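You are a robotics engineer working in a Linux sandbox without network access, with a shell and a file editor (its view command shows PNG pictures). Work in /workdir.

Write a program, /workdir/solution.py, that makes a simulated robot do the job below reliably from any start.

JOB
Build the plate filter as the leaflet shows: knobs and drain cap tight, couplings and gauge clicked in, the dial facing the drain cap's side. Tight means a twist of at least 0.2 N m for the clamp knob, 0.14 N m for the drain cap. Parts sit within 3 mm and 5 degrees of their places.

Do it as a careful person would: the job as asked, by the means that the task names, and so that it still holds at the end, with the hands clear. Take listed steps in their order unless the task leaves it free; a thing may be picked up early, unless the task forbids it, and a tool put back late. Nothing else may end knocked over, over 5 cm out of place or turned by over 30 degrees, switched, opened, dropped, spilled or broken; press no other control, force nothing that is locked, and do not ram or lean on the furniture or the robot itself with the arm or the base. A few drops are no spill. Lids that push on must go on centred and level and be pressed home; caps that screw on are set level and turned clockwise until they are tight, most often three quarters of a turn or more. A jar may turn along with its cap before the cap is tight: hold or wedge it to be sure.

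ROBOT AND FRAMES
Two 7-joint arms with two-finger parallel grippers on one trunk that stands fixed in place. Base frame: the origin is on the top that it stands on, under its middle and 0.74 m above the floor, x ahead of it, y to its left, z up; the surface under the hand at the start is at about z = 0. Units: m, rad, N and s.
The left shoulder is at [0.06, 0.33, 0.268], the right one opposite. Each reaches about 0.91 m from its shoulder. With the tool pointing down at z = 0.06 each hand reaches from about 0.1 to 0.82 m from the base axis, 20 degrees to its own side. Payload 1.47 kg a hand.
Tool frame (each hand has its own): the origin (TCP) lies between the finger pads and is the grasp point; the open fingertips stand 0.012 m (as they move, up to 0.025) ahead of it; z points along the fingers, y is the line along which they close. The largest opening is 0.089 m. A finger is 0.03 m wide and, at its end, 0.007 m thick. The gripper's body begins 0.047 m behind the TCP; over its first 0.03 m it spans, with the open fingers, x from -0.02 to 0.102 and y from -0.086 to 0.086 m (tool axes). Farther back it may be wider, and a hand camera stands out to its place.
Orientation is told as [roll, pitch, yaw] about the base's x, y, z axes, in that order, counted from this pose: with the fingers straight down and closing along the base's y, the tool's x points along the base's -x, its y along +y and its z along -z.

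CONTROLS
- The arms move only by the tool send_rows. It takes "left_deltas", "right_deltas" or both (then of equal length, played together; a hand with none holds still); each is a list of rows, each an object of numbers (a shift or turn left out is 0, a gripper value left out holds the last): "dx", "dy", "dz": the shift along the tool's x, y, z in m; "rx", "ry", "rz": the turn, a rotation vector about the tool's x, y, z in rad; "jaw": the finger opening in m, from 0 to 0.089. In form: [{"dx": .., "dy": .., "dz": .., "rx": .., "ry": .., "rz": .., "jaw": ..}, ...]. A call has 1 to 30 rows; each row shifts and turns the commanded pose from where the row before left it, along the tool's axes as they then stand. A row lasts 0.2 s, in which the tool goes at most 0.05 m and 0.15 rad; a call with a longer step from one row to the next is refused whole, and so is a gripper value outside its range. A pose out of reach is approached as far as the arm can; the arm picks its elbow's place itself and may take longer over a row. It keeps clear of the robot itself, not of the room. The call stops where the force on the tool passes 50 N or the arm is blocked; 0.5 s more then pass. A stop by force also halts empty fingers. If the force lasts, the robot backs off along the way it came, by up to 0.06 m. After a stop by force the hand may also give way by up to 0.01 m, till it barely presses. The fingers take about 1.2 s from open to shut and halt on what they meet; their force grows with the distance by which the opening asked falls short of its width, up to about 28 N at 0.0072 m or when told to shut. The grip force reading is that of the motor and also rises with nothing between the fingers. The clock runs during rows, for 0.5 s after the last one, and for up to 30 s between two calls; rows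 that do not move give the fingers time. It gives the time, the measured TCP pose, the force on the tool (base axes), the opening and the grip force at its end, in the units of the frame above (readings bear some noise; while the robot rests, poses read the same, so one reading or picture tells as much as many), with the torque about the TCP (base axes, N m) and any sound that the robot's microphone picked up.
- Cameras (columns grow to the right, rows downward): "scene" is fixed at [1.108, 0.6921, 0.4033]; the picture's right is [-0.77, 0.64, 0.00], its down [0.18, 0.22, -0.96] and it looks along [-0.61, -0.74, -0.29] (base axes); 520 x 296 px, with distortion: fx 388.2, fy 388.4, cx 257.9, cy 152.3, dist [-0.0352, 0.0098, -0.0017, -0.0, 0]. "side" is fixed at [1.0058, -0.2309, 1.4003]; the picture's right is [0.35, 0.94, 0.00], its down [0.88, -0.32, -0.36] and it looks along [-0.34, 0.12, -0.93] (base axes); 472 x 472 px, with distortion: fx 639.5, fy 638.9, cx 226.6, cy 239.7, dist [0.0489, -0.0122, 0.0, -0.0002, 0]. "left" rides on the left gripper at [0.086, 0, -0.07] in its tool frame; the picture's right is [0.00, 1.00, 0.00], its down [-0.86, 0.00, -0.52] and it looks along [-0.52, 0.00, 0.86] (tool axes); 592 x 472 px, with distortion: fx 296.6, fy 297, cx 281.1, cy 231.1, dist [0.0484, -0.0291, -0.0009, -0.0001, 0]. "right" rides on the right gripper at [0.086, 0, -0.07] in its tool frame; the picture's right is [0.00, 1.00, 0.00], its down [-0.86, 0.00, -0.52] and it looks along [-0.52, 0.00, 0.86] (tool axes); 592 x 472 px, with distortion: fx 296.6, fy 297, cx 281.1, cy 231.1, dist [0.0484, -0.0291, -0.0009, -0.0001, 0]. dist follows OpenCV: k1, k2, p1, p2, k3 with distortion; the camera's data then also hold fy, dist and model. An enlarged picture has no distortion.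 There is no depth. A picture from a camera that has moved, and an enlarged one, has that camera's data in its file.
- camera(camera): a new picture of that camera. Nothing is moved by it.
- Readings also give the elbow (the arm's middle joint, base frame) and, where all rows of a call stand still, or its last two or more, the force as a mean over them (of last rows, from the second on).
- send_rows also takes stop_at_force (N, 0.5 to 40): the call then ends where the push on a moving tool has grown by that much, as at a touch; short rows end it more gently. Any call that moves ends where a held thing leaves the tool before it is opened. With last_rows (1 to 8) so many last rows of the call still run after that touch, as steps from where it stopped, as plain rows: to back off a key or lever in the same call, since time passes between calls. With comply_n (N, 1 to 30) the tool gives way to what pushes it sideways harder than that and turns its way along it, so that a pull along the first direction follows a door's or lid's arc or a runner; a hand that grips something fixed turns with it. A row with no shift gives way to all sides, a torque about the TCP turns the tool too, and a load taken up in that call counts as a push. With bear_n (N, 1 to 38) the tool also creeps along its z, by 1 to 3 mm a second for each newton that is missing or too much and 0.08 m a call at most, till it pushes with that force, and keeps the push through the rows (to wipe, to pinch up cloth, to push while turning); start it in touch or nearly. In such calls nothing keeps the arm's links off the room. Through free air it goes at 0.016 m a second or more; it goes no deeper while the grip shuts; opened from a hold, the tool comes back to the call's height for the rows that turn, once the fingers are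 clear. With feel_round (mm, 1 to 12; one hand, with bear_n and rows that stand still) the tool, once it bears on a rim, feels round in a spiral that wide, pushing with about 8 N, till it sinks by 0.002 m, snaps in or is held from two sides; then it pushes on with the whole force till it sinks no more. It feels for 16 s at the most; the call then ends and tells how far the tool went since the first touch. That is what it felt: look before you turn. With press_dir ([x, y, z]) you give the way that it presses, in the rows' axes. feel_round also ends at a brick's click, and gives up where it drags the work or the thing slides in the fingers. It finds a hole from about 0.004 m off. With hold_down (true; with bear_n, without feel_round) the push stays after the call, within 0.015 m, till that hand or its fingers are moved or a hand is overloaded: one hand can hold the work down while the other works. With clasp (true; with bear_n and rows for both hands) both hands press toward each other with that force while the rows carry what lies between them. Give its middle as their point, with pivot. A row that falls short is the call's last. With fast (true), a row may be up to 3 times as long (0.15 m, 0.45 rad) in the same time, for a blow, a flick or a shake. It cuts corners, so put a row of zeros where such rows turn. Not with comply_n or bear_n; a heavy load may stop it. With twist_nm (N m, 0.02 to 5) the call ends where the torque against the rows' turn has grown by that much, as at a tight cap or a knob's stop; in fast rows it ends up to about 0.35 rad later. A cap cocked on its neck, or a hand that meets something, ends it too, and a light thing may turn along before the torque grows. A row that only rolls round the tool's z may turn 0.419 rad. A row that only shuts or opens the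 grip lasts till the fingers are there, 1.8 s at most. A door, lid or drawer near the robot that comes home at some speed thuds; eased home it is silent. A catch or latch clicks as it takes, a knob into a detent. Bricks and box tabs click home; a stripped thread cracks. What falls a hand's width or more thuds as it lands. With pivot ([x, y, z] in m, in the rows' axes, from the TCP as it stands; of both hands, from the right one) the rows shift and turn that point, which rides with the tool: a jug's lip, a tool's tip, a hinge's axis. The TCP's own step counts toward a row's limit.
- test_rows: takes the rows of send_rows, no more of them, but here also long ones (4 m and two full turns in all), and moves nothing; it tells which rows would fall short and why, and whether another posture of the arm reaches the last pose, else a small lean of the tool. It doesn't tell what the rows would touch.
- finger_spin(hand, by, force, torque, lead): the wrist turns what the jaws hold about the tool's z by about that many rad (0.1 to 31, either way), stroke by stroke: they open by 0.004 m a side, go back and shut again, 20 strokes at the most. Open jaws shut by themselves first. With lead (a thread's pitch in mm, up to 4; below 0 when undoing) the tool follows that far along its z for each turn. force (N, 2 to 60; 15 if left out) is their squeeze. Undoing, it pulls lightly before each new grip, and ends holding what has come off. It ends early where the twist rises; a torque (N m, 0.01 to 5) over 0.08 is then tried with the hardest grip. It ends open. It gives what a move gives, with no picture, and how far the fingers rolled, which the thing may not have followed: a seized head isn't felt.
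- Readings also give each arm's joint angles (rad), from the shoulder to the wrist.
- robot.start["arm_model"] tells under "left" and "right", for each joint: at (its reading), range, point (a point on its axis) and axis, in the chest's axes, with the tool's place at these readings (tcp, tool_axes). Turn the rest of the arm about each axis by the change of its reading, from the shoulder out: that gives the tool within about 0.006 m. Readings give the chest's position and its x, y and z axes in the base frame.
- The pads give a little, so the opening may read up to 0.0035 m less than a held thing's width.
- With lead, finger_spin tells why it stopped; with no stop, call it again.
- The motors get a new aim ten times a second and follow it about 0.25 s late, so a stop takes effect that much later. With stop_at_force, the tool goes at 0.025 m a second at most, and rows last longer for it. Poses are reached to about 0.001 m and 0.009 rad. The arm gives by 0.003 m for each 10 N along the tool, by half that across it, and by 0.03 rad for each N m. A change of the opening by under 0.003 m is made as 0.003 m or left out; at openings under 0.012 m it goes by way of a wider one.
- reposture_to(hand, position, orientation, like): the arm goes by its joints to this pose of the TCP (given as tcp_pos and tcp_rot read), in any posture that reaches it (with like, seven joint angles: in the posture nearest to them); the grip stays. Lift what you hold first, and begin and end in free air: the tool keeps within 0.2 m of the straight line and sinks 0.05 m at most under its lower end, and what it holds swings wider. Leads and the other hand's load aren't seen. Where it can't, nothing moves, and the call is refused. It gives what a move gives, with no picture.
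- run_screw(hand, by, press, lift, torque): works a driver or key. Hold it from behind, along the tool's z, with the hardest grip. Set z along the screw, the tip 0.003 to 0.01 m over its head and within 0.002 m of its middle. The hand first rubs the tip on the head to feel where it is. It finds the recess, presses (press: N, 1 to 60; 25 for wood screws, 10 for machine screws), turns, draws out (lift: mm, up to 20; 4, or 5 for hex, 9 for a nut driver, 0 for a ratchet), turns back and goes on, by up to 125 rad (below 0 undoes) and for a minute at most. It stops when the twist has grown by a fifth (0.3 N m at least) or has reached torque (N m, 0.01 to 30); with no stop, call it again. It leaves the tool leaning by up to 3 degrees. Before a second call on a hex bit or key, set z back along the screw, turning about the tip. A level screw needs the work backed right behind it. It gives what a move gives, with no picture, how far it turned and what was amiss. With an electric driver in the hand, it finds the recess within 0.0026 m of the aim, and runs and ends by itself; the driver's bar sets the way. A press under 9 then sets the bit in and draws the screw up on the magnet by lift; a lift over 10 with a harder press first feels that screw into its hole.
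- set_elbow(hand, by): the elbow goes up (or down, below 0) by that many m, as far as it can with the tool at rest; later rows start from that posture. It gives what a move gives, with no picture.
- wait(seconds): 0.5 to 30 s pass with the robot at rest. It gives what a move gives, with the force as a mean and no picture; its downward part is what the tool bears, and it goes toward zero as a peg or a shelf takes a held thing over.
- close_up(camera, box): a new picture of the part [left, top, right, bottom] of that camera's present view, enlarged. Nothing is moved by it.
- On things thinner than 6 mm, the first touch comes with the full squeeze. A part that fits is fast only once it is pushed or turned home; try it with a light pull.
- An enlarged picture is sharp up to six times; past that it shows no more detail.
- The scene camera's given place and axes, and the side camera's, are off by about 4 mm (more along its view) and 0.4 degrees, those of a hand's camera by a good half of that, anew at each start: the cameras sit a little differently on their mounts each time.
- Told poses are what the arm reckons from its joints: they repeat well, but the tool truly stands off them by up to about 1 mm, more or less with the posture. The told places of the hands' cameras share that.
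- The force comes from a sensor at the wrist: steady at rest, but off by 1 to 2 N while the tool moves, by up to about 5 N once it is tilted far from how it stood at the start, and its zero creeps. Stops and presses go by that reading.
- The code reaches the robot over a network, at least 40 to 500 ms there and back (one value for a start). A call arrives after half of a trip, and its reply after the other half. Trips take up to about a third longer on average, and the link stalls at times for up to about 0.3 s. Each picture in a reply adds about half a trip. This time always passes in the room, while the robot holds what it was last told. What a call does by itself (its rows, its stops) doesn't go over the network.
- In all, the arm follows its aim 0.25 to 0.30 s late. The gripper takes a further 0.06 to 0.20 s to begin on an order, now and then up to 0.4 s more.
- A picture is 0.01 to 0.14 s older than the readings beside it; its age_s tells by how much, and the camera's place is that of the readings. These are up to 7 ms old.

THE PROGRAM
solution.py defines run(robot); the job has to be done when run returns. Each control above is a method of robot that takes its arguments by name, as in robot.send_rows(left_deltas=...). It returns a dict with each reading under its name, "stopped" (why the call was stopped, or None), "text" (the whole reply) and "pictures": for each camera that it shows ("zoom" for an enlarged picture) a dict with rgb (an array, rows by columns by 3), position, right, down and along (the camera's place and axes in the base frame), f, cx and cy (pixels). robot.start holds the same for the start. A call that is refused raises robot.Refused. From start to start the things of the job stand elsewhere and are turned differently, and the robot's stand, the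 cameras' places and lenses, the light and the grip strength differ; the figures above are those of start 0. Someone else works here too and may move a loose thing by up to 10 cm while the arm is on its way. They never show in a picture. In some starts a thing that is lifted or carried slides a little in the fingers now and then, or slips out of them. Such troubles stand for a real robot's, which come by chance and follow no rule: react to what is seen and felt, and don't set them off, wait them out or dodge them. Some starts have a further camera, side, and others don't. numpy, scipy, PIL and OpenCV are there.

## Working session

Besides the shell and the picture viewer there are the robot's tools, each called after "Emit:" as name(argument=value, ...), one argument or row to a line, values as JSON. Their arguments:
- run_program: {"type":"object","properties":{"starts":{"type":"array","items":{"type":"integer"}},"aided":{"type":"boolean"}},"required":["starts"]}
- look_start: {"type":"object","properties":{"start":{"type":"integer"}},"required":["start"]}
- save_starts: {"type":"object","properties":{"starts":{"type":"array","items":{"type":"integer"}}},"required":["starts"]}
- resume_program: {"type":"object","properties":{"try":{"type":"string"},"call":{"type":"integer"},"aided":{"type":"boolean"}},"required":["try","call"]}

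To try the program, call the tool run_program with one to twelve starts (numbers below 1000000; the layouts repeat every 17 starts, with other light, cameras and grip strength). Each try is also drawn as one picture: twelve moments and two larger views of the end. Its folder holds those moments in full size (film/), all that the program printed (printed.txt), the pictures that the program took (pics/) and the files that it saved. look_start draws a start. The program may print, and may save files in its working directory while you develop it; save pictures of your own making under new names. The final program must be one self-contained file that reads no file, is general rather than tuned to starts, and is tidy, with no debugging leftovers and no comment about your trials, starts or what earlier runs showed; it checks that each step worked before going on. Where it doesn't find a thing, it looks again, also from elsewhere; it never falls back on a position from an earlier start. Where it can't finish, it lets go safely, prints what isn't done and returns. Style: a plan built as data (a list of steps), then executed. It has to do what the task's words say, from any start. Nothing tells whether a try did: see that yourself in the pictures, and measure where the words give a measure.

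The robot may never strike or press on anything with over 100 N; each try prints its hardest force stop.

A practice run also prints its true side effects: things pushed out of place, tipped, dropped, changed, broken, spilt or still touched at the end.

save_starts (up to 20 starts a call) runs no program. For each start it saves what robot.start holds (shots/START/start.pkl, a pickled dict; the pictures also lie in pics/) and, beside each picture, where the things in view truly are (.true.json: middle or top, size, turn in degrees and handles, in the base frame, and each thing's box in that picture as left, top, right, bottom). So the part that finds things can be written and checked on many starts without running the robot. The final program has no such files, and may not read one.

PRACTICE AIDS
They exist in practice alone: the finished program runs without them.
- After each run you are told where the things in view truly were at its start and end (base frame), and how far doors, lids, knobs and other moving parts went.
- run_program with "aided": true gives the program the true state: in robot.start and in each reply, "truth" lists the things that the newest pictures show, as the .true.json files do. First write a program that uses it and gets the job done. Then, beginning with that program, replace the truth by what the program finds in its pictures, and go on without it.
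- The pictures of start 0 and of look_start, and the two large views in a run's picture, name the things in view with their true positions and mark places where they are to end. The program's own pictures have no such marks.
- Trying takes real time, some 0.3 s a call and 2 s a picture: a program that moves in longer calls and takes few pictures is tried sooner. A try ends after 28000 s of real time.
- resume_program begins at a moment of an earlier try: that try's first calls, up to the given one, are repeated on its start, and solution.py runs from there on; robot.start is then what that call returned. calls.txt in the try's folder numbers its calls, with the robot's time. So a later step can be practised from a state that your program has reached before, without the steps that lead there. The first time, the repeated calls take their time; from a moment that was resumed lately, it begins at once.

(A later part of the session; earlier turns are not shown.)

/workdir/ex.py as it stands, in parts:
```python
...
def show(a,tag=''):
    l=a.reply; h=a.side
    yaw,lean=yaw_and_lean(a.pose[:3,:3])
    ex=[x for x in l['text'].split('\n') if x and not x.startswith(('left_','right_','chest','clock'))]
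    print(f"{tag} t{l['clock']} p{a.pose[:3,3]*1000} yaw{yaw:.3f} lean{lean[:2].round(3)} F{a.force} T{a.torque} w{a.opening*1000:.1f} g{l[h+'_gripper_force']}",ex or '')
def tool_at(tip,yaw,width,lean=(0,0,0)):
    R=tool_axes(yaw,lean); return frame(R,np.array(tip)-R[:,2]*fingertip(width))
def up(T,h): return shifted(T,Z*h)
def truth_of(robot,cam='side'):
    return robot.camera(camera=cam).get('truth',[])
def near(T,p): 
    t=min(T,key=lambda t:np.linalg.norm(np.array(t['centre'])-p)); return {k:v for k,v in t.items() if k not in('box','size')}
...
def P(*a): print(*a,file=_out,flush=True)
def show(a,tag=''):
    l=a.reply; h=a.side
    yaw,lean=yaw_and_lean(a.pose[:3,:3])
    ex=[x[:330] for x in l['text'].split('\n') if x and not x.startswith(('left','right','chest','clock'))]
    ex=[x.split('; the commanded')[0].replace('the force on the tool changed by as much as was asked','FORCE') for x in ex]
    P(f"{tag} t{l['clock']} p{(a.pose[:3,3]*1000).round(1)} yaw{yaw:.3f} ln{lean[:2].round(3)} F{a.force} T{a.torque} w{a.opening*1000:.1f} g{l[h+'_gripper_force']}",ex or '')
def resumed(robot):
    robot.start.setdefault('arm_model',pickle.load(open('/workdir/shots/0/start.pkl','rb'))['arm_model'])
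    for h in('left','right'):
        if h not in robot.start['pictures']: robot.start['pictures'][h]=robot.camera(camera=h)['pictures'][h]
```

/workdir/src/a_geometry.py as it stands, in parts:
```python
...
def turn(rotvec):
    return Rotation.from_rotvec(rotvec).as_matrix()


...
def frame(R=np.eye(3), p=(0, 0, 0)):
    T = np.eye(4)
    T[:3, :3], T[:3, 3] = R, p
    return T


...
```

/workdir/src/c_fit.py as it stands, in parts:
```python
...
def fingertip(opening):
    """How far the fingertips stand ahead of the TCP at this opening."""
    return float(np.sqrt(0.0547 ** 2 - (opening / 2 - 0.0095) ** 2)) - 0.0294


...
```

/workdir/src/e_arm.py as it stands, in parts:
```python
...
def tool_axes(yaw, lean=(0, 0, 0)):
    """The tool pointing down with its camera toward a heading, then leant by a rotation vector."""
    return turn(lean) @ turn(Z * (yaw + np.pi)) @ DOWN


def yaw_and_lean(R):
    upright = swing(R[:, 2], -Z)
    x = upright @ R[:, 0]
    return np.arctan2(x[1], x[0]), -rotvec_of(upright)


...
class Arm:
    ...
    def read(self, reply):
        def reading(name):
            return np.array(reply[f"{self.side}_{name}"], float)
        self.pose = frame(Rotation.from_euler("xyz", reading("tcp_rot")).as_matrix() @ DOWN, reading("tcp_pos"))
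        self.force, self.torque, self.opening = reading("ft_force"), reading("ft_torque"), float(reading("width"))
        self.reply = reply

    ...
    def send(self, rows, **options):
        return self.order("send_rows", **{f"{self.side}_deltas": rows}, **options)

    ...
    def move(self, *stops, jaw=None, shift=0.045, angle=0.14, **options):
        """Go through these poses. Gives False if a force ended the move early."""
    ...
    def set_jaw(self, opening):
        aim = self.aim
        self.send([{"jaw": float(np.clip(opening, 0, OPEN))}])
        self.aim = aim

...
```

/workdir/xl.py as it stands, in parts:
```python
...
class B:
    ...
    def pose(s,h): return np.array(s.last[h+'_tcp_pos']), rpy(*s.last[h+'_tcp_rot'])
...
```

```bash
cd /workdir && d=$(ls -d runs/* | tail -1); echo $d; cat $d/dbg.txt | cut -c1-260; tail -1 $d/calls.txt | cut -c1-200
```

```text
runs/014_start0
first t697.8 p[565.3 -81.3  63.6] yaw-0.251 ln[ 0.001 -0.005] F[-1.6  1.1  2.7] T[-0.24  0.07  0.02] w25.1 g28.1 
{'name': 'drain cap', 'centre': [0.567, -0.081, 0.047], 'yaw': 150.0, 'tilt': 0, 'foot_top_z': [0.039, 0.056]}
0 t705.0 p[567.3 -80.9  61.7] yaw-0.250 ln[-0.008  0.003] F[-0.9 -1.1  2.8] T[-0.16  0.05  0.04] w25.1 g28.4 
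    [ 0.4  1.4 -0.8] 150.0 drain cap 121.0 0 [0.566, -0.08, 0.041] [0.032, 0.049] 0.04
1 t712.2 p[566.1 -80.7  59.4] yaw-0.245 ln[ 0.002 -0.003] F[-0.1 -0.6  3.2] T[-0.25 -0.06  0.03] w25.1 g27.9 
    [ 0.3  1.5 -0.9] 121.0 drain cap 91.0 0 [0.566, -0.08, 0.04] [0.032, 0.049] 0.02
2 t719.4 p[566.  -80.5  56.3] yaw-0.255 ln[-0.003  0.003] F[ 0.9 -3.2  3.4] T[-0.22  0.    0.04] w25.1 g27.7 
    [ 0.1  1.5 -0.5] 91.0 drain cap 60.0 0 [0.566, -0.08, 0.04] [0.032, 0.049] 0.02
3 t726.5 p[566.6 -80.6  53.3] yaw-0.070 ln[-0.    -0.004] F[1.  0.5 0. ] T[-0.27  0.02 -0.11] w25.1 g27.4 ['stopped in row 8 (left hand): the torque grew by the amount asked']
    [0.7 1.1 1.4] 60.0 drain cap 41.0 0 [0.566, -0.08, 0.04] [0.032, 0.049] -0.05
4 t732.9 p[566.8 -80.7  53.4] yaw-0.037 ln[-0. -0.] F[1.  1.1 0.2] T[-0.28  0.05 -0.13] w25.9 g28.1 ['stopped in row 7 (left hand): the torque grew by the amount asked']
    [ 0.6  1.5 -0.8] 42.0 drain cap 25.0 0 [0.566, -0.08, 0.04] [0.032, 0.049] -0.14
231 736.4 s send_rows
```

```bash
cd /workdir
cat > solution.py <<'EOF'
exec(open('/workdir/ex.py').read())
def run(robot):
    for k in range(6):
        T=truth_of(robot,'scene')
        P([(t['name'],t['yaw'],t['tilt'],t['foot_top_z']) for t in T if 'head' in t['name'] or 'knob' in t['name']])
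        robot.wait(seconds=20)
EOF
```

```text
(no output)
```

Emit:
resume_program(
  try="012_start0",
  call=193,
  aided=true,
)

```text
start 0: the program ran to its end; ended at 820 s after 12 calls; force stops 0; side effects: filter drain is still touched; picture: runs/015_start0/film.png
truly, at the start (base frame, m): feed plate middle [0.535, -0.27, 0.021], turned 90.0 degrees; coarse pad middle [0.645, 0.23, 0.019], turned 90.0 degrees; drain plate middle [0.635, -0.415, 0.021], turned 90.0 degrees; coarse pad middle [0.565, 0.07, 0.019], turned 90.0 degrees; feed plate middle [0.435, -0.415, 0.021], turned 90.0 degrees; fine pad middle [0.645, 0.07, 0.019], turned 90.0 degrees; drain plate middle [0.635, -0.27, 0.021], turned 90.0 degrees; fine pad middle [0.565, 0.15, 0.019], turned 90.0 degrees; feed plate middle [0.535, -0.415, 0.021], turned 90.0 degrees; fine pad middle [0.645, 0.15, 0.019], turned 90.0 degrees; filter head middle [0.435, -0.27, 0.03], turned 90.0 degrees; clamp knob middle [0.709, 0.142, 0.015], turned 55.0 degrees; clamp knob middle [0.475, 0.163, 0.023], turned 49.0 degrees; inlet coupling middle [0.649, -0.007, 0.018], turned 124.0 degrees; outlet coupling middle [0.636, -0.074, 0.018], turned -36.0 degrees; drain cap middle [0.589, 0.289, 0.017], turned 161.0 degrees
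truly, at the end (base frame, m): feed plate middle [0.5, -0.08, 0.044], turned 90.0 degrees; coarse pad middle [0.501, -0.08, 0.063], turned 89.0 degrees; drain plate middle [0.501, -0.08, 0.085], turned 90.0 degrees; coarse pad middle [0.5, -0.08, 0.049], turned 90.0 degrees; feed plate middle [0.5, -0.079, 0.099], turned 90.0 degrees; fine pad middle [0.5, -0.079, 0.077], turned 88.0 degrees; drain plate middle [0.501, -0.08, 0.057], turned 90.0 degrees; feed plate middle [0.5, -0.08, 0.071], turned 90.0 degrees; filter head middle [0.5, -0.079, 0.123], turned 90.0 degrees; clamp knob middle [0.5, -0.122, 0.138], turned -178.0 degrees; clamp knob middle [0.5, -0.038, 0.136], turned 102.0 degrees; inlet coupling middle [0.646, -0.009, 0.018], turned -146.0 degrees; outlet coupling middle [0.634, -0.077, 0.018], turned -125.0 degrees; drain cap middle [0.568, -0.08, 0.048], turned 164.0 degrees; pressure gauge middle [0.384, 0.303, 0.017], turned -55.0 degrees; filter base middle [0.524, -0.08, 0.07], turned 90.0 degrees
```

Emit:
resume_program(
  try="013_start0",
  call=277,
  aided=true,
)

```text
start 0: the program ran to its end; ended at 879 s after 12 calls; force stops 0; side effects: none; picture: runs/016_start0/film.png
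truly, at the start (base frame, m): feed plate middle [0.535, -0.27, 0.021], turned 90.0 degrees; coarse pad middle [0.645, 0.23, 0.019], turned 90.0 degrees; drain plate middle [0.635, -0.415, 0.021], turned 90.0 degrees; coarse pad middle [0.565, 0.07, 0.019], turned 90.0 degrees; feed plate middle [0.435, -0.415, 0.021], turned 90.0 degrees; fine pad middle [0.645, 0.07, 0.019], turned 90.0 degrees; drain plate middle [0.635, -0.27, 0.021], turned 90.0 degrees; fine pad middle [0.565, 0.15, 0.019], turned 90.0 degrees; feed plate middle [0.535, -0.415, 0.021], turned 90.0 degrees; fine pad middle [0.645, 0.15, 0.019], turned 90.0 degrees; filter head middle [0.435, -0.27, 0.03], turned 90.0 degrees; clamp knob middle [0.709, 0.142, 0.015], turned 55.0 degrees; clamp knob middle [0.475, 0.163, 0.023], turned 49.0 degrees; inlet coupling middle [0.649, -0.007, 0.018], turned 124.0 degrees; outlet coupling middle [0.636, -0.074, 0.018], turned -36.0 degrees; drain cap middle [0.589, 0.289, 0.017], turned 161.0 degrees
truly, at the end (base frame, m): feed plate middle [0.5, -0.08, 0.044], turned 90.0 degrees; drain plate middle [0.5, -0.08, 0.085], turned 90.0 degrees; feed plate middle [0.5, -0.079, 0.099], turned 90.0 degrees; drain plate middle [0.501, -0.08, 0.057], turned 90.0 degrees; feed plate middle [0.5, -0.08, 0.071], turned 89.0 degrees; filter head middle [0.499, -0.08, 0.123], turned 90.0 degrees; clamp knob middle [0.5, -0.122, 0.137], turned -133.0 degrees; clamp knob middle [0.5, -0.038, 0.136], turned -167.0 degrees; inlet coupling middle [0.646, -0.009, 0.018], turned -146.0 degrees; outlet coupling middle [0.634, -0.077, 0.018], turned -125.0 degrees; drain cap middle [0.589, 0.289, 0.017], turned 161.0 degrees; pressure gauge middle [0.384, 0.303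, 0.017], turned -55.0 degrees; filter base middle [0.524, -0.08, 0.07], turned 90.0 degrees; plate filter board middle [0.535, -0.08, 0.012], turned 90.0 degrees; cheesecloth middle [0.27, -0.509, 0.028], its own corners [[0.286, -0.491, 0.009], [0.327, -0.401, 0.005], [0.294, -0.574, 0.03], [0.23, -0.657, 0.001]], 21% lying open; plate filter leaflet middle [0.235, -0.141, 0.133], turned 95.0 degrees
truly, parts that move: stapler arm turns from 0 (shut) to 9 (open) degrees: -0 at the start, -0 to -0 on the way, -0 at the end
```

```bash
cd /workdir && for d in $(ls -d runs/* | tail -2); do echo $d; cat $d/dbg.txt | cut -c1-260; done
```

```text
runs/015_start0
[('filter head', 90.0, 1, [0.107, 0.139]), ('clamp knob', -178.0, 0, [0.123, 0.153]), ('clamp knob', 102.0, 0, [0.121, 0.151])]
[('filter head', 90.0, 1, [0.107, 0.139]), ('clamp knob', -178.0, 0, [0.123, 0.153]), ('clamp knob', 102.0, 0, [0.121, 0.151])]
[('filter head', 90.0, 1, [0.107, 0.139]), ('clamp knob', -178.0, 0, [0.123, 0.153]), ('clamp knob', 102.0, 0, [0.121, 0.151])]
[('filter head', 90.0, 1, [0.107, 0.139]), ('clamp knob', -178.0, 0, [0.123, 0.153]), ('clamp knob', 102.0, 0, [0.121, 0.151])]
[('filter head', 90.0, 1, [0.107, 0.139]), ('clamp knob', -178.0, 0, [0.123, 0.153]), ('clamp knob', 102.0, 0, [0.121, 0.151])]
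[('filter head', 90.0, 1, [0.107, 0.139]), ('clamp knob', -178.0, 0, [0.123, 0.153]), ('clamp knob', 102.0, 0, [0.121, 0.151])]
runs/016_start0
[('filter head', 90.0, 0, [0.107, 0.138]), ('clamp knob', -133.0, 0, [0.122, 0.152]), ('clamp knob', -167.0, 0, [0.121, 0.151])]
[('filter head', 90.0, 0, [0.107, 0.138]), ('clamp knob', -133.0, 0, [0.122, 0.152]), ('clamp knob', -167.0, 0, [0.121, 0.151])]
[('filter head', 90.0, 0, [0.107, 0.138]), ('clamp knob', -133.0, 0, [0.122, 0.152]), ('clamp knob', -167.0, 0, [0.121, 0.151])]
[('filter head', 90.0, 0, [0.107, 0.138]), ('clamp knob', -133.0, 0, [0.122, 0.152]), ('clamp knob', -167.0, 0, [0.121, 0.151])]
[('filter head', 90.0, 0, [0.107, 0.138]), ('clamp knob', -133.0, 0, [0.122, 0.152]), ('clamp knob', -167.0, 0, [0.121, 0.151])]
[('filter head', 90.0, 0, [0.107, 0.138]), ('clamp knob', -133.0, 0, [0.122, 0.152]), ('clamp knob', -167.0, 0, [0.121, 0.151])]
```

```bash
cd /workdir && cat > solution.py <<'EOF'
exec(open('/workdir/ex.py').read())
def run(robot):
    resumed(robot)
    L,R=Arm(robot,'left'),Arm(robot,'right')
    B=np.array([0.5,-0.08,0.008]); a=L
    if a.opening<0.03: a.set_jaw(0.036)
    a.move(frame(a.pose[:3,:3],(*a.pose[:2,3],0.25)))
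    def st(): return [(t['yaw'],t['foot_top_z'][0]) for t in truth_of(robot,'scene') if 'knob' in t['name']]
    for side,sgn,ths in((1,-1,(0.1,0.15,0.2,0.25,0.3,0.4)),(-1,1,(0.2,0.3,0.4,0.5,0.6,0.8,1.0))):
        k=near(truth_of(robot,'scene'),B+(0,side*0.042,0.135))
        yaw=(np.radians(k['yaw'])+np.pi/2)%(np.pi/3)-np.pi/3
        t=tool_at(B+(0,side*0.042,0.114+0.016),yaw,0.026)
        a.move(up(t,0.05),jaw=0.042); a.move(t,shift=0.01); a.set_jaw(0); t0=a.torque[2]; P(side,st())
        for th in ths:
            y0=yaw_and_lean(a.pose[:3,:3])[0]
            r=a.send([{'rz':0.02*sgn}]*15,twist_nm=th)
            P('  ',th,'STOP' if r['stopped'] else 'free','%.3f'%(yaw_and_lean(a.pose[:3,:3])[0]-y0),round(a.torque[2]-t0,2),a.opening,st(),[x for x in r['text'].split('\n') if 'sound' in x or 'heard' in x])
            a.set_jaw(0.036); a.set_jaw(0)
        a.set_jaw(0.042); a.move(up(a.pose,0.05))
EOF
```

```text
(no output)
```

Emit:
resume_program(
  try="012_start0",
  call=193,
  aided=true,
)

```text
start 0: the program ran to its end; ended at 783 s after 70 calls; force stops 0; side effects: none; picture: runs/017_start0/film.png
truly, at the start (base frame, m): feed plate middle [0.535, -0.27, 0.021], turned 90.0 degrees; coarse pad middle [0.645, 0.23, 0.019], turned 90.0 degrees; drain plate middle [0.635, -0.415, 0.021], turned 90.0 degrees; coarse pad middle [0.565, 0.07, 0.019], turned 90.0 degrees; feed plate middle [0.435, -0.415, 0.021], turned 90.0 degrees; fine pad middle [0.645, 0.07, 0.019], turned 90.0 degrees; drain plate middle [0.635, -0.27, 0.021], turned 90.0 degrees; fine pad middle [0.565, 0.15, 0.019], turned 90.0 degrees; feed plate middle [0.535, -0.415, 0.021], turned 90.0 degrees; fine pad middle [0.645, 0.15, 0.019], turned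 90.0 degrees; filter head middle [0.435, -0.27, 0.03], turned 90.0 degrees; clamp knob middle [0.709, 0.142, 0.015], turned 55.0 degrees; clamp knob middle [0.475, 0.163, 0.023], turned 49.0 degrees; inlet coupling middle [0.649, -0.007, 0.018], turned 124.0 degrees; outlet coupling middle [0.636, -0.074, 0.018], turned -36.0 degrees; drain cap middle [0.589, 0.289, 0.017], turned 161.0 degrees
truly, at the end (base frame, m): feed plate middle [0.5, -0.08, 0.044], turned 90.0 degrees; coarse pad middle [0.501, -0.08, 0.063], turned 90.0 degrees; drain plate middle [0.501, -0.08, 0.085], turned 90.0 degrees; coarse pad middle [0.5, -0.08, 0.049], turned 90.0 degrees; feed plate middle [0.5, -0.079, 0.099], turned 89.0 degrees; fine pad middle [0.5, -0.079, 0.077], turned 89.0 degrees; drain plate middle [0.501, -0.08, 0.057], turned 90.0 degrees; feed plate middle [0.5, -0.08, 0.071], turned 90.0 degrees; filter head middle [0.5, -0.08, 0.123], turned 89.0 degrees; clamp knob middle [0.5, -0.122, 0.138], turned -178.0 degrees; clamp knob middle [0.5, -0.038, 0.136], turned 128.0 degrees; inlet coupling middle [0.646, -0.009, 0.018], turned -146.0 degrees; outlet coupling middle [0.634, -0.077, 0.018], turned -125.0 degrees; drain cap middle [0.568, -0.08, 0.042], turned 167.0 degrees; pressure gauge middle [0.384, 0.303, 0.017], turned -55.0 degrees; filter base middle [0.524, -0.08, 0.07], turned 90.0 degrees
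```

Emit:
resume_program(
  try="013_start0",
  call=277,
  aided=true,
)

```text
start 0: the program ran to its end; ended at 852 s after 69 calls; force stops 0; side effects: none; picture: runs/018_start0/film.png
truly, at the start (base frame, m): feed plate middle [0.535, -0.27, 0.021], turned 90.0 degrees; coarse pad middle [0.645, 0.23, 0.019], turned 90.0 degrees; drain plate middle [0.635, -0.415, 0.021], turned 90.0 degrees; coarse pad middle [0.565, 0.07, 0.019], turned 90.0 degrees; feed plate middle [0.435, -0.415, 0.021], turned 90.0 degrees; fine pad middle [0.645, 0.07, 0.019], turned 90.0 degrees; drain plate middle [0.635, -0.27, 0.021], turned 90.0 degrees; fine pad middle [0.565, 0.15, 0.019], turned 90.0 degrees; feed plate middle [0.535, -0.415, 0.021], turned 90.0 degrees; fine pad middle [0.645, 0.15, 0.019], turned 90.0 degrees; filter head middle [0.435, -0.27, 0.03], turned 90.0 degrees; clamp knob middle [0.709, 0.142, 0.015], turned 55.0 degrees; clamp knob middle [0.475, 0.163, 0.023], turned 49.0 degrees; inlet coupling middle [0.649, -0.007, 0.018], turned 124.0 degrees; outlet coupling middle [0.636, -0.074, 0.018], turned -36.0 degrees; drain cap middle [0.589, 0.289, 0.017], turned 161.0 degrees
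truly, at the end (base frame, m): feed plate middle [0.501, -0.08, 0.044], turned 89.0 degrees; drain plate middle [0.501, -0.08, 0.085], turned 90.0 degrees; feed plate middle [0.5, -0.079, 0.099], turned 90.0 degrees; drain plate middle [0.501, -0.08, 0.057], turned 90.0 degrees; feed plate middle [0.5, -0.08, 0.071], turned 90.0 degrees; filter head middle [0.5, -0.08, 0.122], turned 91.0 degrees; clamp knob middle [0.5, -0.122, 0.136], turned 142.0 degrees; clamp knob middle [0.5, -0.038, 0.137], turned -117.0 degrees; inlet coupling middle [0.646, -0.009, 0.018], turned -146.0 degrees; outlet coupling middle [0.634, -0.077, 0.018], turned -125.0 degrees; drain cap middle [0.589, 0.289, 0.017], turned 161.0 degrees; pressure gauge middle [0.384, 0.303, 0.017], turned -55.0 degrees; filter base middle [0.524, -0.08, 0.07], turned 90.0 degrees; plate filter board middle [0.535, -0.08, 0.012], turned 90.0 degrees; plate filter leaflet middle [0.235, -0.141, 0.133], turned 95.0 degrees; cheesecloth middle [0.27, -0.509, 0.028], its own corners [[0.286, -0.491, 0.009], [0.327, -0.401, 0.005], [0.294, -0.574, 0.03], [0.23, -0.657, 0.001]], 21% lying open
```

```bash
cd /workdir && for d in $(ls -d runs/* | tail -2); do echo $d; cat $d/dbg.txt | cut -c1-260; done
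```

```text
runs/017_start0
1 [(-178.0, 0.123), (102.0, 0.121)]
   0.1 STOP 0.013 0.05 0.0275 [(-178.0, 0.123), (102.0, 0.121)] []
   0.15 STOP 0.011 0.09 0.0275 [(-177.0, 0.123), (103.0, 0.121)] []
   0.2 STOP 0.015 0.07 0.0275 [(-177.0, 0.123), (104.0, 0.121)] []
   0.25 STOP 0.025 0.06 0.0275 [(-177.0, 0.123), (105.0, 0.121)] []
   0.3 STOP 0.104 0.08 0.0275 [(-176.0, 0.123), (111.0, 0.121)] []
   0.4 free 0.293 -0.15 0.0275 [(-175.0, 0.123), (127.0, 0.121)] []
-1 [(-175.0, 0.123), (128.0, 0.121)]
   0.2 STOP -0.061 0.0 0.0275 [(-178.0, 0.123), (128.0, 0.121)] []
   0.3 STOP -0.008 -0.01 0.0275 [(-178.0, 0.123), (128.0, 0.121)] []
   0.4 STOP -0.248 -0.02 0.0265 [(-178.0, 0.123), (128.0, 0.121)] []
   0.5 STOP -0.041 0.03 0.0267 [(-178.0, 0.123), (128.0, 0.121)] []
   0.6 STOP -0.041 0.03 0.0273 [(-178.0, 0.123), (128.0, 0.121)] []
   0.8 free -0.291 0.3 0.0273 [(-178.0, 0.123), (128.0, 0.121)] []
   1.0 free -0.288 0.5 0.0273 [(-178.0, 0.123), (128.0, 0.121)] []
runs/018_start0
1 [(-133.0, 0.122), (-167.0, 0.121)]
   0.1 STOP 0.010 0.14 0.0275 [(-133.0, 0.122), (-167.0, 0.121)] []
   0.15 STOP 0.011 0.08 0.0275 [(-133.0, 0.122), (-166.0, 0.121)] []
   0.2 free 0.293 -0.27 0.0275 [(-133.0, 0.122), (-151.0, 0.121)] []
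   0.25 STOP 0.021 0.06 0.0275 [(-133.0, 0.122), (-149.0, 0.121)] []
   0.3 free 0.298 -0.27 0.0275 [(-133.0, 0.122), (-133.0, 0.122)] []
   0.4 free 0.300 -0.18 0.0275 [(-134.0, 0.122), (-117.0, 0.122)] []
-1 [(-134.0, 0.122), (-117.0, 0.122)]
   0.2 STOP -0.011 -0.11 0.0275 [(-135.0, 0.122), (-117.0, 0.122)] []
   0.3 free -0.296 0.13 0.0275 [(-151.0, 0.121), (-117.0, 0.122)] []
   0.4 free -0.286 0.34 0.0275 [(-167.0, 0.121), (-117.0, 0.122)] []
   0.5 free -0.297 0.2 0.0267 [(-173.0, 0.121), (-117.0, 0.122)] []
   0.6 free -0.295 0.29 0.0267 [(175.0, 0.121), (-117.0, 0.122)] []
   0.8 free -0.300 0.36 0.0267 [(158.0, 0.121), (-117.0, 0.122)] []
   1.0 free -0.284 0.44 0.0273 [(143.0, 0.121), (-117.0, 0.122)] []
```

```bash
cd /workdir
cat > solution.py <<'EOF'
exec(open('/workdir/ex.py').read())
def run(robot):
    L,R=Arm(robot,'left'),Arm(robot,'right'); t00=time.time()
    B=np.array([0.5,-0.08,0.008])
    L.move(frame(tool_axes(-1.57),(0.4,0.35,0.3)))
    a=R; g=tool_at((0.535,-0.27,0.016),1.5708,0.056)
    a.move(up(g,0.15),up(g,0.03),jaw=0.07); a.move(g,shift=0.01,stop_at_force=5)
    a.set_jaw(0.0); show(a,'shut')
    a.move(up(g,0.02),shift=0.01); a.move(up(g,0.15))
    for opt in({'comply_n':1.5,'stop_at_force':8},{'comply_n':3,'stop_at_force':8},{'stop_at_force':10}):
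      P(opt)
      for dx,dy,dw in((0,0,0),(1.3,0,0),(0,1.3,0),(0,-1.3,0),(-2,0,0),(0,0,0.035)):
        t=tool_at(B+(dx*MM,dy*MM,0.125+0.004),1.5708+dw,0.056)
        a.move(up(t,0.02),t); p0=a.pose[:3,3]*1000
        a.move(up(t,-0.012),shift=0.002,**opt); show(a,f'{dx,dy,dw} from {p0[:2]}')
        if not a.reply['stopped']:
            a.move(up(a.pose,-0.06),shift=0.006,**opt); show(a,'      on')
        a.move(frame(a.pose[:3,:3],(*a.pose[:2,3],0.17)),shift=0.01,comply_n=2)
        if a.opening<0.05: P('LOST'); return
      k=near(truth_of(robot,'scene'),a.pose[:3,3]-Z*0.02); P(k,a.pose[:3,3])
    P(time.time()-t00)
EOF
```

```text
(no output)
```

Emit:
run_program(
  starts=[17],
  aided=true,
)

```text
start 17: the program ran to its end; ended at 134 s after 72 calls; force stops 0; side effects: filter plate is still touched; picture: runs/019_start17/film.png
truly, at the start (base frame, m): feed plate middle [0.535, -0.27, 0.021], turned 90.0 degrees; coarse pad middle [0.645, 0.23, 0.019], turned 90.0 degrees; drain plate middle [0.635, -0.415, 0.021], turned 90.0 degrees; coarse pad middle [0.565, 0.07, 0.019], turned 90.0 degrees; feed plate middle [0.435, -0.415, 0.021], turned 90.0 degrees; fine pad middle [0.645, 0.07, 0.019], turned 90.0 degrees; drain plate middle [0.635, -0.27, 0.021], turned 90.0 degrees; fine pad middle [0.565, 0.15, 0.019], turned 90.0 degrees; feed plate middle [0.535, -0.415, 0.021], turned 90.0 degrees; fine pad middle [0.645, 0.15, 0.019], turned 90.0 degrees; filter head middle [0.435, -0.27, 0.03], turned 90.0 degrees; clamp knob middle [0.709, 0.142, 0.015], turned 55.0 degrees; clamp knob middle [0.475, 0.163, 0.023], turned 49.0 degrees; inlet coupling middle [0.649, -0.007, 0.018], turned 124.0 degrees; outlet coupling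 middle [0.636, -0.074, 0.018], turned -36.0 degrees; drain cap middle [0.589, 0.289, 0.017], turned 161.0 degrees
truly, at the end (base frame, m): feed plate middle [0.501, -0.081, 0.153], turned 93.0 degrees; coarse pad middle [0.645, 0.23, 0.019], turned 90.0 degrees; drain plate middle [0.635, -0.415, 0.021], turned 90.0 degrees; coarse pad middle [0.565, 0.07, 0.019], turned 90.0 degrees; feed plate middle [0.435, -0.415, 0.021], turned 90.0 degrees; fine pad middle [0.645, 0.07, 0.019], turned 90.0 degrees; drain plate middle [0.635, -0.27, 0.021], turned 90.0 degrees; fine pad middle [0.565, 0.15, 0.019], turned 90.0 degrees; feed plate middle [0.535, -0.415, 0.021], turned 90.0 degrees; fine pad middle [0.645, 0.15, 0.019], turned 90.0 degrees; filter head middle [0.435, -0.27, 0.03], turned 90.0 degrees; clamp knob middle [0.709, 0.142, 0.015], turned 55.0 degrees; clamp knob middle [0.475, 0.163, 0.023], turned 49.0 degrees; inlet coupling middle [0.646, -0.009, 0.018], turned -146.0 degrees; outlet coupling middle [0.634, -0.077, 0.018], turned -125.0 degrees; drain cap middle [0.589, 0.289, 0.017], turned 161.0 degrees
```

```bash
cd /workdir && d=$(ls -d runs/* | tail -1); echo $d; cat $d/dbg.txt | sed 's/ T\[[^]]*\]//; s/ g2[0-9.]*//' | cut -c1-200
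```

```text
runs/019_start17
shut t11.3 p[ 534.9 -269.7   37.3] yaw1.569 ln[-0.003  0.003] F[-0.1  0.   0.4] w55.9 
{'comply_n': 1.5, 'stop_at_force': 8}
(0, 0, 0) from [499.8 -79.9] t18.6 p[499.9 -79.9 146.7] yaw1.570 ln[-0.    -0.003] F[ 0.1 -0.1 -0.3] w55.9 
      on t21.9 p[499.6 -79.9  86.4] yaw1.570 ln[-0.    -0.002] F[-0.4 -0.5  0.1] w55.9 
(1.3, 0, 0) from [501.8 -80.3] t27.7 p[501.1 -80.1 153.2] yaw1.568 ln[-0.003  0.   ] F[-0.8  0.   0.2] w55.9 ['stopped in row 7 (right hand): FORCE']
(0, 1.3, 0) from [500.4 -78.8] t32.5 p[500.3 -79.4 152.7] yaw1.568 ln[-0.005  0.   ] F[ 0.  -0.7  0.1] w55.9 ['stopped in row 7 (right hand): FORCE']
(0, -1.3, 0) from [499.9 -81.2] t37.1 p[499.9 -81.2 147.2] yaw1.568 ln[0.003 0.004] F[-0.6  2.   0.2] w55.9 
      on t40.4 p[499.7 -81.1  87.1] yaw1.568 ln[0.003 0.004] F[0. 0. 0.] w55.9 
(-2, 0, 0) from [497.8 -80.6] t46.5 p[498.5 -80.5 147.6] yaw1.564 ln[ 0.005 -0.   ] F[2.8 0.9 0.9] w55.9 
      on t49.7 p[498.6 -81.3  88.4] yaw1.561 ln[ 0.007 -0.002] F[2.4 1.1 0.6] w55.9 
(0, 0, 0.035) from [500.3 -80.2] t55.7 p[500.3 -80.1 152.8] yaw1.599 ln[-0.     0.005] F[ 1.1  0.3 -0.5] w55.9 ['stopped in row 7 (right hand): FORCE']
{'name': 'feed plate', 'centre': [0.501, -0.08, 0.154], 'yaw': 92.0, 'tilt': 3, 'foot_top_z': [0.145, 0.162]} [ 0.5001 -0.0805  0.1702]
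{'comply_n': 3, 'stop_at_force': 8}
(0, 0, 0) from [500.1 -80.5] t60.8 p[499.8 -79.8 145.9] yaw1.573 ln[-0.002  0.007] F[ 0.1 -0.3 -0.1] w55.9 
      on t64.0 p[499.8 -79.9  86.2] yaw1.573 ln[-0.002  0.007] F[ 0.3 -0.3  0.1] w55.9 
(1.3, 0, 0) from [501.  -80.5] t70.1 p[500.4 -79.6 149.6] yaw1.571 ln[-0.009 -0.003] F[-3.3  0.7  4.5] w55.9 
      on t71.6 p[499.9 -78.8 142.5] yaw1.573 ln[-0.007 -0.002] F[-1.  0.  1.] w55.9 ['stopped in row 3 (right hand): FORCE']
(0, 1.3, 0) from [500.1 -79.2] t76.5 p[500.3 -79.  147.3] yaw1.573 ln[-0.     0.002] F[ 0.1 -0.4 -0.3] w55.9 
      on t77.8 p[499.7 -78.9 142.6] yaw1.571 ln[-0.002  0.002] F[-0.1 -0.3  0.5] w55.9 ['stopped in row 3 (right hand): FORCE']
(0, -1.3, 0) from [500.9 -81.5] t82.7 p[499.7 -80.2 146.4] yaw1.573 ln[0.005 0.   ] F[0.8 2.9 1. ] w55.9 
      on t84.7 p[499.8 -80.5 124.8] yaw1.569 ln[ 0.009 -0.   ] F[ 0.9  1.3 -0.7] w55.9 ['stopped in row 6 (right hand): FORCE']
(-2, 0, 0) from [498.1 -79.7] t90.0 p[498.8 -80.  147.6] yaw1.571 ln[ 0.002 -0.006] F[3.4 0.1 0.8] w55.9 
      on t93.2 p[499.  -80.   87.5] yaw1.571 ln[-0.    -0.006] F[3.  0.4 0.8] w55.9 
(0, 0, 0.035) from [500.3 -79.8] t99.3 p[500.3 -79.3 148.7] yaw1.601 ln[-0.005 -0.   ] F[-1.7  0.   3.2] w55.9 
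      on t100.8 p[500.2 -78.4 142.6] yaw1.595 ln[-0. -0.] F[-0.2  0.1  1.3] w55.9 ['stopped in row 3 (right hand): FORCE']
{'name': 'feed plate', 'centre': [0.498, -0.08, 0.137], 'yaw': 92.0, 'tilt': 15, 'foot_top_z': [0.117, 0.157]} [ 0.4976 -0.0786  0.1529]
{'stop_at_force': 10}
(0, 0, 0) from [500.2 -81. ] t106.9 p[496.7 -76.5 155.2] yaw1.576 ln[-0.007 -0.019] F[ -2.7   2.5 -21.4] w55.9 ['stopped in row 11 (right hand): FORCE']
(1.3, 0, 0) from [505.9 -78.3] t112.9 p[502.8 -79.1 154.6] yaw1.566 ln[0.005 0.004] F[-0.4 -0.8  1. ] w55.9 ['stopped in row 11 (right hand): FORCE']
(0, 1.3, 0) from [499.9 -78.6] t117.6 p[500.3 -78.5 154.9] yaw1.575 ln[ 0.002 -0.004] F[0.6 0.  0.9] w55.9 ['stopped in row 7 (right hand): FORCE']
(0, -1.3, 0) from [499.7 -81.6] t122.4 p[500.4 -81.4 155.1] yaw1.574 ln[-0.002  0.003] F[ 0.3 -0.2  0.5] w55.9 ['stopped in row 7 (right hand): FORCE']
(-2, 0, 0) from [497.4 -79.6] t127.3 p[497.8 -79.7 155.1] yaw1.566 ln[-0.002 -0.002] F[0.3 0.2 0.8] w55.9 ['stopped in row 7 (right hand): FORCE']
(0, 0, 0.035) from [500.4 -80.3] t132.1 p[501.1 -80.3 154.4] yaw1.608 ln[ 0.005 -0.005] F[ 1.2 -0.1  0.5] w55.9 ['stopped in row 7 (right hand): FORCE']
{'name': 'feed plate', 'centre': [0.501, -0.081, 0.153], 'yaw': 93.0, 'tilt': 3, 'foot_top_z': [0.146, 0.16]} [ 0.5004 -0.0801  0.1702]
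225.63409733772278
```

```bash
cd /workdir
cat > solution.py <<'EOF'
exec(open('/workdir/ex.py').read())
def run(robot):
    L,R=Arm(robot,'left'),Arm(robot,'right'); t00=time.time()
    B=np.array([0.5,-0.08,0.008]); a=L
    R.move(frame(tool_axes(1.57),(0.4,-0.45,0.3)))
    def st(n): return [(t['yaw'],t['foot_top_z'][0],t['tilt']) for t in truth_of(robot,'scene') if n in t['name'] and abs(t['centre'][1]+0.06)<0.04]
    def snd(r): return [x for x in r['text'].split('\n') if not x.startswith(('left','right','chest','clock','stopped in'))]
    g=tool_at((0.475,0.163,0.008+0.016),np.radians(49-90),0.026)
    a.move(up(g,0.15),up(g,0.03),jaw=0.045); a.move(g,shift=0.01,stop_at_force=5); a.set_jaw(0)
    t=tool_at(B+(0,0.042,0.125+0.004+0.016),2.0,0.026)
    a.move(up(g,0.16),up(t,0.02),t); show(a,'over'); P(a.reply['left_joint angles'])
    a.move(up(t,-0.025),shift=0.003,stop_at_force=3); show(a,'down'); z=a.pose[2,3]; zero=a.torque[2]
    yaw0=2.0
    for k in range(14):
        r=a.send([{'rz':0.349}]*15,twist_nm=0.1,**({'bear_n':3} if k==0 else {})); show(a,f'{k}'); P('   ',st('knob'),a.reply['left_joint angles'][6])
        stop=r['stopped']
        a.set_jaw(0.036)
        if stop: break
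        z-=0.0009
        a.send([{'rz':-0.349}]*15); a.move(frame(tool_axes(yaw0),(*t[:2,3],z)),jaw=0.0); a.set_jaw(0)
    P(time.time()-t00)
    y=yaw_and_lean(a.pose[:3,:3])[0]
    for th in(0.15,0.2,0.25,0.3,0.35,0.4,0.5,0.6,0.7,0.8,1.0):
        a.set_jaw(0.036); zero=a.torque[2]
        if a.reply['left_joint angles'][6]<-1.5: a.send([{'rz':-0.349}]*9); zero=a.torque[2]
        a.set_jaw(0); b=a.torque[2]-zero; y0=yaw_and_lean(a.pose[:3,:3])[0]
        r=a.send([{'rz':0.05}]*20,twist_nm=max(0.05,th-b))
        P('  ',th,round(b,2),'STOP' if r['stopped'] else 'free','%.3f'%(yaw_and_lean(a.pose[:3,:3])[0]-y0),round(a.torque[2]-zero,2),a.opening,st('knob'),snd(r))
    a.set_jaw(0.042); a.move(up(a.pose,0.06))
    # cap, leaning
    def grip(p,yaw): R_=turn(Z*yaw)@tool_axes(0,Y*0.38); return frame(R_,np.array(p)+Z*0.0085-R_[:,2]*fingertip(0.026))
    g=grip((0.589,0.289,0.008),0.0)
    a.move(up(g,0.2),up(g,0.03),jaw=0.045); a.move(g,shift=0.01,stop_at_force=5); a.set_jaw(0); show(a,'cap')
    C=B+(0.066,0,0); t=grip(C+Z*0.036,0.4)
    a.move(up(g,0.15),up(t,0.12),t); a.move(up(t,-0.02),shift=0.003,stop_at_force=3); show(a,'down'); P(st('cap'))
    seat=grip(C+Z*0.024,0.4); ths=[0.1,0.14,0.18,0.22,0.26,0.3,0.4,0.5,0.6]; zero=a.torque[2]
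    for k in range(16):
        start=a.aim; b=a.torque[2]-zero
        a.move(*[frame(turn(-Z*s),C-turn(-Z*s)@C)@start for s in np.arange(1,17)*0.05],twist_nm=max(0.05,ths[0]-b)); r=a.reply
        P('  ',ths[0],round(b,2),'STOP' if r['stopped'] else 'free','%.3f'%(yaw_and_lean(a.pose[:3,:3])[0]),round(a.torque[2]-zero,2),a.force,a.opening,st('cap'),snd(r))
        if r['stopped']: ths.pop(0)
        a.set_jaw(0.035)
        if not ths: break
        a.move(seat); zero=a.torque[2]; a.set_jaw(0)
    a.move(up(a.pose,0.1)); P(time.time()-t00)
EOF
```

```text
(no output)
```

Emit:
run_program(
  starts=[17],
  aided=true,
)

```text
start 17: the program ran to its end; ended at 347 s after 184 calls; force stops 0; side effects: none; picture: runs/020_start17/film.png
truly, at the start (base frame, m): feed plate middle [0.535, -0.27, 0.021], turned 90.0 degrees; coarse pad middle [0.645, 0.23, 0.019], turned 90.0 degrees; drain plate middle [0.635, -0.415, 0.021], turned 90.0 degrees; coarse pad middle [0.565, 0.07, 0.019], turned 90.0 degrees; feed plate middle [0.435, -0.415, 0.021], turned 90.0 degrees; fine pad middle [0.645, 0.07, 0.019], turned 90.0 degrees; drain plate middle [0.635, -0.27, 0.021], turned 90.0 degrees; fine pad middle [0.565, 0.15, 0.019], turned 90.0 degrees; feed plate middle [0.535, -0.415, 0.021], turned 90.0 degrees; fine pad middle [0.645, 0.15, 0.019], turned 90.0 degrees; filter head middle [0.435, -0.27, 0.03], turned 90.0 degrees; clamp knob middle [0.709, 0.142, 0.015], turned 55.0 degrees; clamp knob middle [0.475, 0.163, 0.023], turned 49.0 degrees; inlet coupling middle [0.649, -0.007, 0.018], turned 124.0 degrees; outlet coupling middle [0.636, -0.074, 0.018], turned -36.0 degrees; drain cap middle [0.589, 0.289, 0.017], turned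 161.0 degrees
truly, at the end (base frame, m): feed plate middle [0.535, -0.27, 0.021], turned 90.0 degrees; coarse pad middle [0.645, 0.23, 0.019], turned 90.0 degrees; drain plate middle [0.635, -0.415, 0.021], turned 90.0 degrees; coarse pad middle [0.565, 0.07, 0.019], turned 90.0 degrees; feed plate middle [0.435, -0.415, 0.021], turned 90.0 degrees; fine pad middle [0.645, 0.07, 0.019], turned 90.0 degrees; drain plate middle [0.635, -0.27, 0.021], turned 90.0 degrees; fine pad middle [0.565, 0.15, 0.019], turned 90.0 degrees; feed plate middle [0.535, -0.415, 0.021], turned 90.0 degrees; fine pad middle [0.645, 0.15, 0.019], turned 90.0 degrees; filter head middle [0.435, -0.27, 0.03], turned 90.0 degrees; clamp knob middle [0.709, 0.142, 0.015], turned 55.0 degrees; clamp knob middle [0.496, -0.033, 0.138], turned -150.0 degrees; inlet coupling middle [0.646, -0.01, 0.018], turned -146.0 degrees; outlet coupling middle [0.633, -0.077, 0.018], turned -125.0 degrees; drain cap middle [0.567, -0.068, 0.039], turned -122.0 degrees
```

```bash
cd /workdir && d=$(ls -d runs/* | tail -1); echo $d; cat $d/dbg.txt | sed 's/ g2[0-9.]*//' | cut -c1-200
```

```text
runs/020_start17
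over t18.4 p[498.5 -38.2 180.2] yaw1.994 ln[-0.003 -0.005] F[ 0.   0.2 -0.3] T[-0.05 -0.02 -0.01] w27.6 
[0.77, 0.379, -0.082, 1.688, 0.033, 1.07, 2.67]
down t20.1 p[499.9 -38.9 172.8] yaw1.994 ln[-0.008 -0.017] F[ 2.1 -1.7 -0.8] T[-0.12 -0.09  0.  ] w27.6 ['stopped in row 4 (left hand): FORCE']
0 t25.1 p[500.3 -38.4 171.8] yaw3.043 ln[-0.004 -0.009] F[ 5.6 -3.3  0.3] T[-0.23 -0.06  0.03] w27.6 
    [(-96.0, 0.13, 0)] -2.318
1 t38.5 p[499.6 -38.5 170.6] yaw3.044 ln[ 0.002 -0.002] F[ 0.3 -0.2  0. ] T[-0.09 -0.05 -0.04] w27.6 
    [(-36.0, 0.129, 0)] -2.318
2 t52.5 p[499.9 -38.6 170.9] yaw3.044 ln[0.001 0.002] F[-3.5 -0.1  0.1] T[-0.28 -0.03  0.03] w27.6 
    [(24.0, 0.128, 0)] -2.318
3 t65.4 p[499.6 -38.  170.1] yaw3.050 ln[-0.002  0.002] F[-2.1 -2.  -0.3] T[0.23 0.   0.02] w27.6 
    [(84.0, 0.127, 0)] -2.318
4 t78.1 p[500.2 -38.2 169. ] yaw3.048 ln[-0.002  0.   ] F[-0.3  0.6  0.1] T[-0.1   0.02  0.02] w27.6 
    [(144.0, 0.126, 0)] -2.318
5 t91.2 p[499.8 -38.3 168. ] yaw3.046 ln[-0.002  0.002] F[-0.7  0.8  0. ] T[-0.03  0.02  0.02] w27.6 
    [(-156.0, 0.124, 0)] -2.318
6 t103.3 p[499.7 -38.3 167.5] yaw3.043 ln[-0.    -0.004] F[0.5 0.  0. ] T[-0.03  0.03  0.02] w27.6 
    [(-96.0, 0.123, 0)] -2.318
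7 t113.1 p[499.6 -38.7 167.3] yaw1.243 ln[ 0.002 -0.005] F[ 1.  -0.1  0.6] T[-0.05  0.03 -0.17] w27.6 ['stopped in row 3 (left hand): the torque grew by the amount asked']
    [(-139.0, 0.123, 0)] 1.943
168.27961897850037
   0.15 0.0 STOP -0.029 -0.18 0.0276 [(-141.0, 0.123, 0)] []
   0.2 0.0 STOP -0.057 -0.23 0.0276 [(-144.0, 0.123, 0)] []
   0.25 0.01 STOP -0.054 -0.18 0.0276 [(-147.0, 0.123, 0)] []
   0.3 0.0 STOP -0.079 -0.29 0.0276 [(-152.0, 0.123, 0)] []
   0.35 0.0 STOP -0.094 -0.1 0.0276 [(-156.0, 0.123, 0)] []
   0.4 0.0 STOP -0.030 -0.3 0.0276 [(-155.0, 0.123, 0)] []
   0.5 0.01 STOP -0.319 -0.26 0.0268 [(-156.0, 0.123, 0)] []
   0.6 -0.03 STOP -0.067 -0.28 0.0271 [(-155.0, 0.123, 0)] []
   0.7 0.01 free -0.984 0.51 0.0268 [(-156.0, 0.123, 0)] []
   0.8 0.0 free -0.992 0.35 0.0268 [(-156.0, 0.123, 0)] []
   1.0 0.0 free -0.986 0.22 0.0271 [(-156.0, 0.123, 0)] []
cap t194.4 p[597.4 288.5  38.7] yaw0.000 ln[-0.003  0.386] F[-0.9  0.9  0.4] T[-0.14 -0.13  0.07] w25.6 
down t201.0 p[573.7 -76.7  69. ] yaw0.402 ln[-0.15   0.344] F[-0.5  1.   0.5] T[-0.21 -0.01  0.09] w25.6 ['stopped in row 5 (left hand): FORCE']
[(-176.0, 0.038, 0)]
   0.1 0.0 free 0.148 -0.04 [-0.2 -0.5  1.2] 0.0256 [(170.0, 0.039, 0)] []
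   0.1 0.07 STOP 0.191 0.06 [ 3.  -0.4  0.2] 0.0256 [(167.0, 0.032, 0)] []
   0.14 0.04 STOP 0.143 0.0 [ 1.7 -1.   0.5] 0.0256 [(152.0, 0.032, 0)] []
   0.18 0.0 free 0.071 0.12 [ 13.5 -10.9   0.4] 0.0256 [(135.0, 0.032, 0)] []
   0.18 0.05 free 0.084 0.08 [ 10.  -11.5   0.5] 0.0252 [(110.0, 0.032, 0)] []
   0.18 0.03 free 0.008 0.06 [ 13.2 -12.3   0. ] 0.026 [(85.0, 0.032, 0)] []
   0.18 0.01 free -0.001 0.1 [ 13.7 -11.   -0.1] 0.026 [(63.0, 0.032, 0)] []
   0.18 -0.13 free -0.022 0.09 [14.3 -7.8  0.6] 0.0252 [(41.0, 0.032, 0)] []
   0.18 -0.09 free -0.039 0.09 [14.8 -8.2  0.3] 0.0252 [(13.0, 0.031, 0)] []
   0.18 -0.08 free 0.052 0.0 [4.5 4.8 0. ] 0.0252 [(-12.0, 0.031, 0)] []
   0.18 0.01 free 0.141 0.1 [ 3.4 10.2  0.3] 0.026 [(-24.0, 0.031, 0)] []
   0.18 -0.07 free 0.061 0.07 [9.5 7.7 0.2] 0.0252 [(-40.0, 0.031, 0)] []
   0.18 -0.02 free -0.008 0.07 [16.  -1.8  0.4] 0.0252 [(-45.0, 0.031, 0)] []
   0.18 -0.03 free 0.067 0.07 [10.2  1.1  0.4] 0.0252 [(-71.0, 0.031, 0)] []
   0.18 -0.07 free 0.154 -0.01 [ 3.5  4.5 -0.1] 0.0252 [(-95.0, 0.031, 0)] []
   0.18 -0.12 free -0.080 0.05 [15.  -6.4 -0.3] 0.026 [(-121.0, 0.031, 0)] []
619.2608969211578
```

```bash
cd /workdir
cat > solution.py <<'EOF'
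exec(open('/workdir/ex.py').read())
def run(robot):
    resumed(robot); t00=time.time()
    L,R=Arm(robot,'left'),Arm(robot,'right')
    B=np.array([0.5,-0.08,0.008]); a=L
    def st():
        T=truth_of(robot,'scene')
        return [(t['yaw'],t['foot_top_z'][0]) for t in T if 'knob' in t['name']],[(t['tilt'],t['foot_top_z']) for t in T if 'head' in t['name']]
    def snd(r): return [x for x in r['text'].split('\n') if not x.startswith(('left','right','chest','clock','stopped in'))]
    for side,limit in((-1,0.12),(1,0.12),(-1,0.3),(1,0.3),(-1,0.5),(1,0.5),(-1,0.7),(1,0.7)):
        k=near(truth_of(robot,'scene'),B+(0,side*0.042,0.135))
        yaw=(np.radians(k['yaw'])+np.pi/2)%(np.pi/3)+np.pi/3
        t=tool_at(B+(0,side*0.042,0.115+0.016),yaw,0.026)
        a.move(up(t,0.04),jaw=0.042); a.move(t,shift=0.01); zero=a.torque[2]; a.set_jaw(0); out=[]; tot=0
        if limit<0.2:
            r=a.send([{'rz':0.349}]*15,twist_nm=0.1); out.append((r['stopped'] is not None,round(a.torque[2]-zero,2)))
            if not r['stopped']: a.set_jaw(0.036); a.send([{'rz':-0.349}]*15); zero=a.torque[2]; a.set_jaw(0)
        for i in range(22):
            r=a.send([{'rz':0.1}]*(3 if limit<0.2 else 1)); q=a.torque[2]-zero; out.append(round(float(q),2)); out+=snd(r)
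            if q>limit: break
        P(side,limit,out,a.opening); a.set_jaw(0.042); a.move(up(a.pose,0.04)); P('    ',st())
    P(time.time()-t00)
EOF
```

```text
(no output)
```

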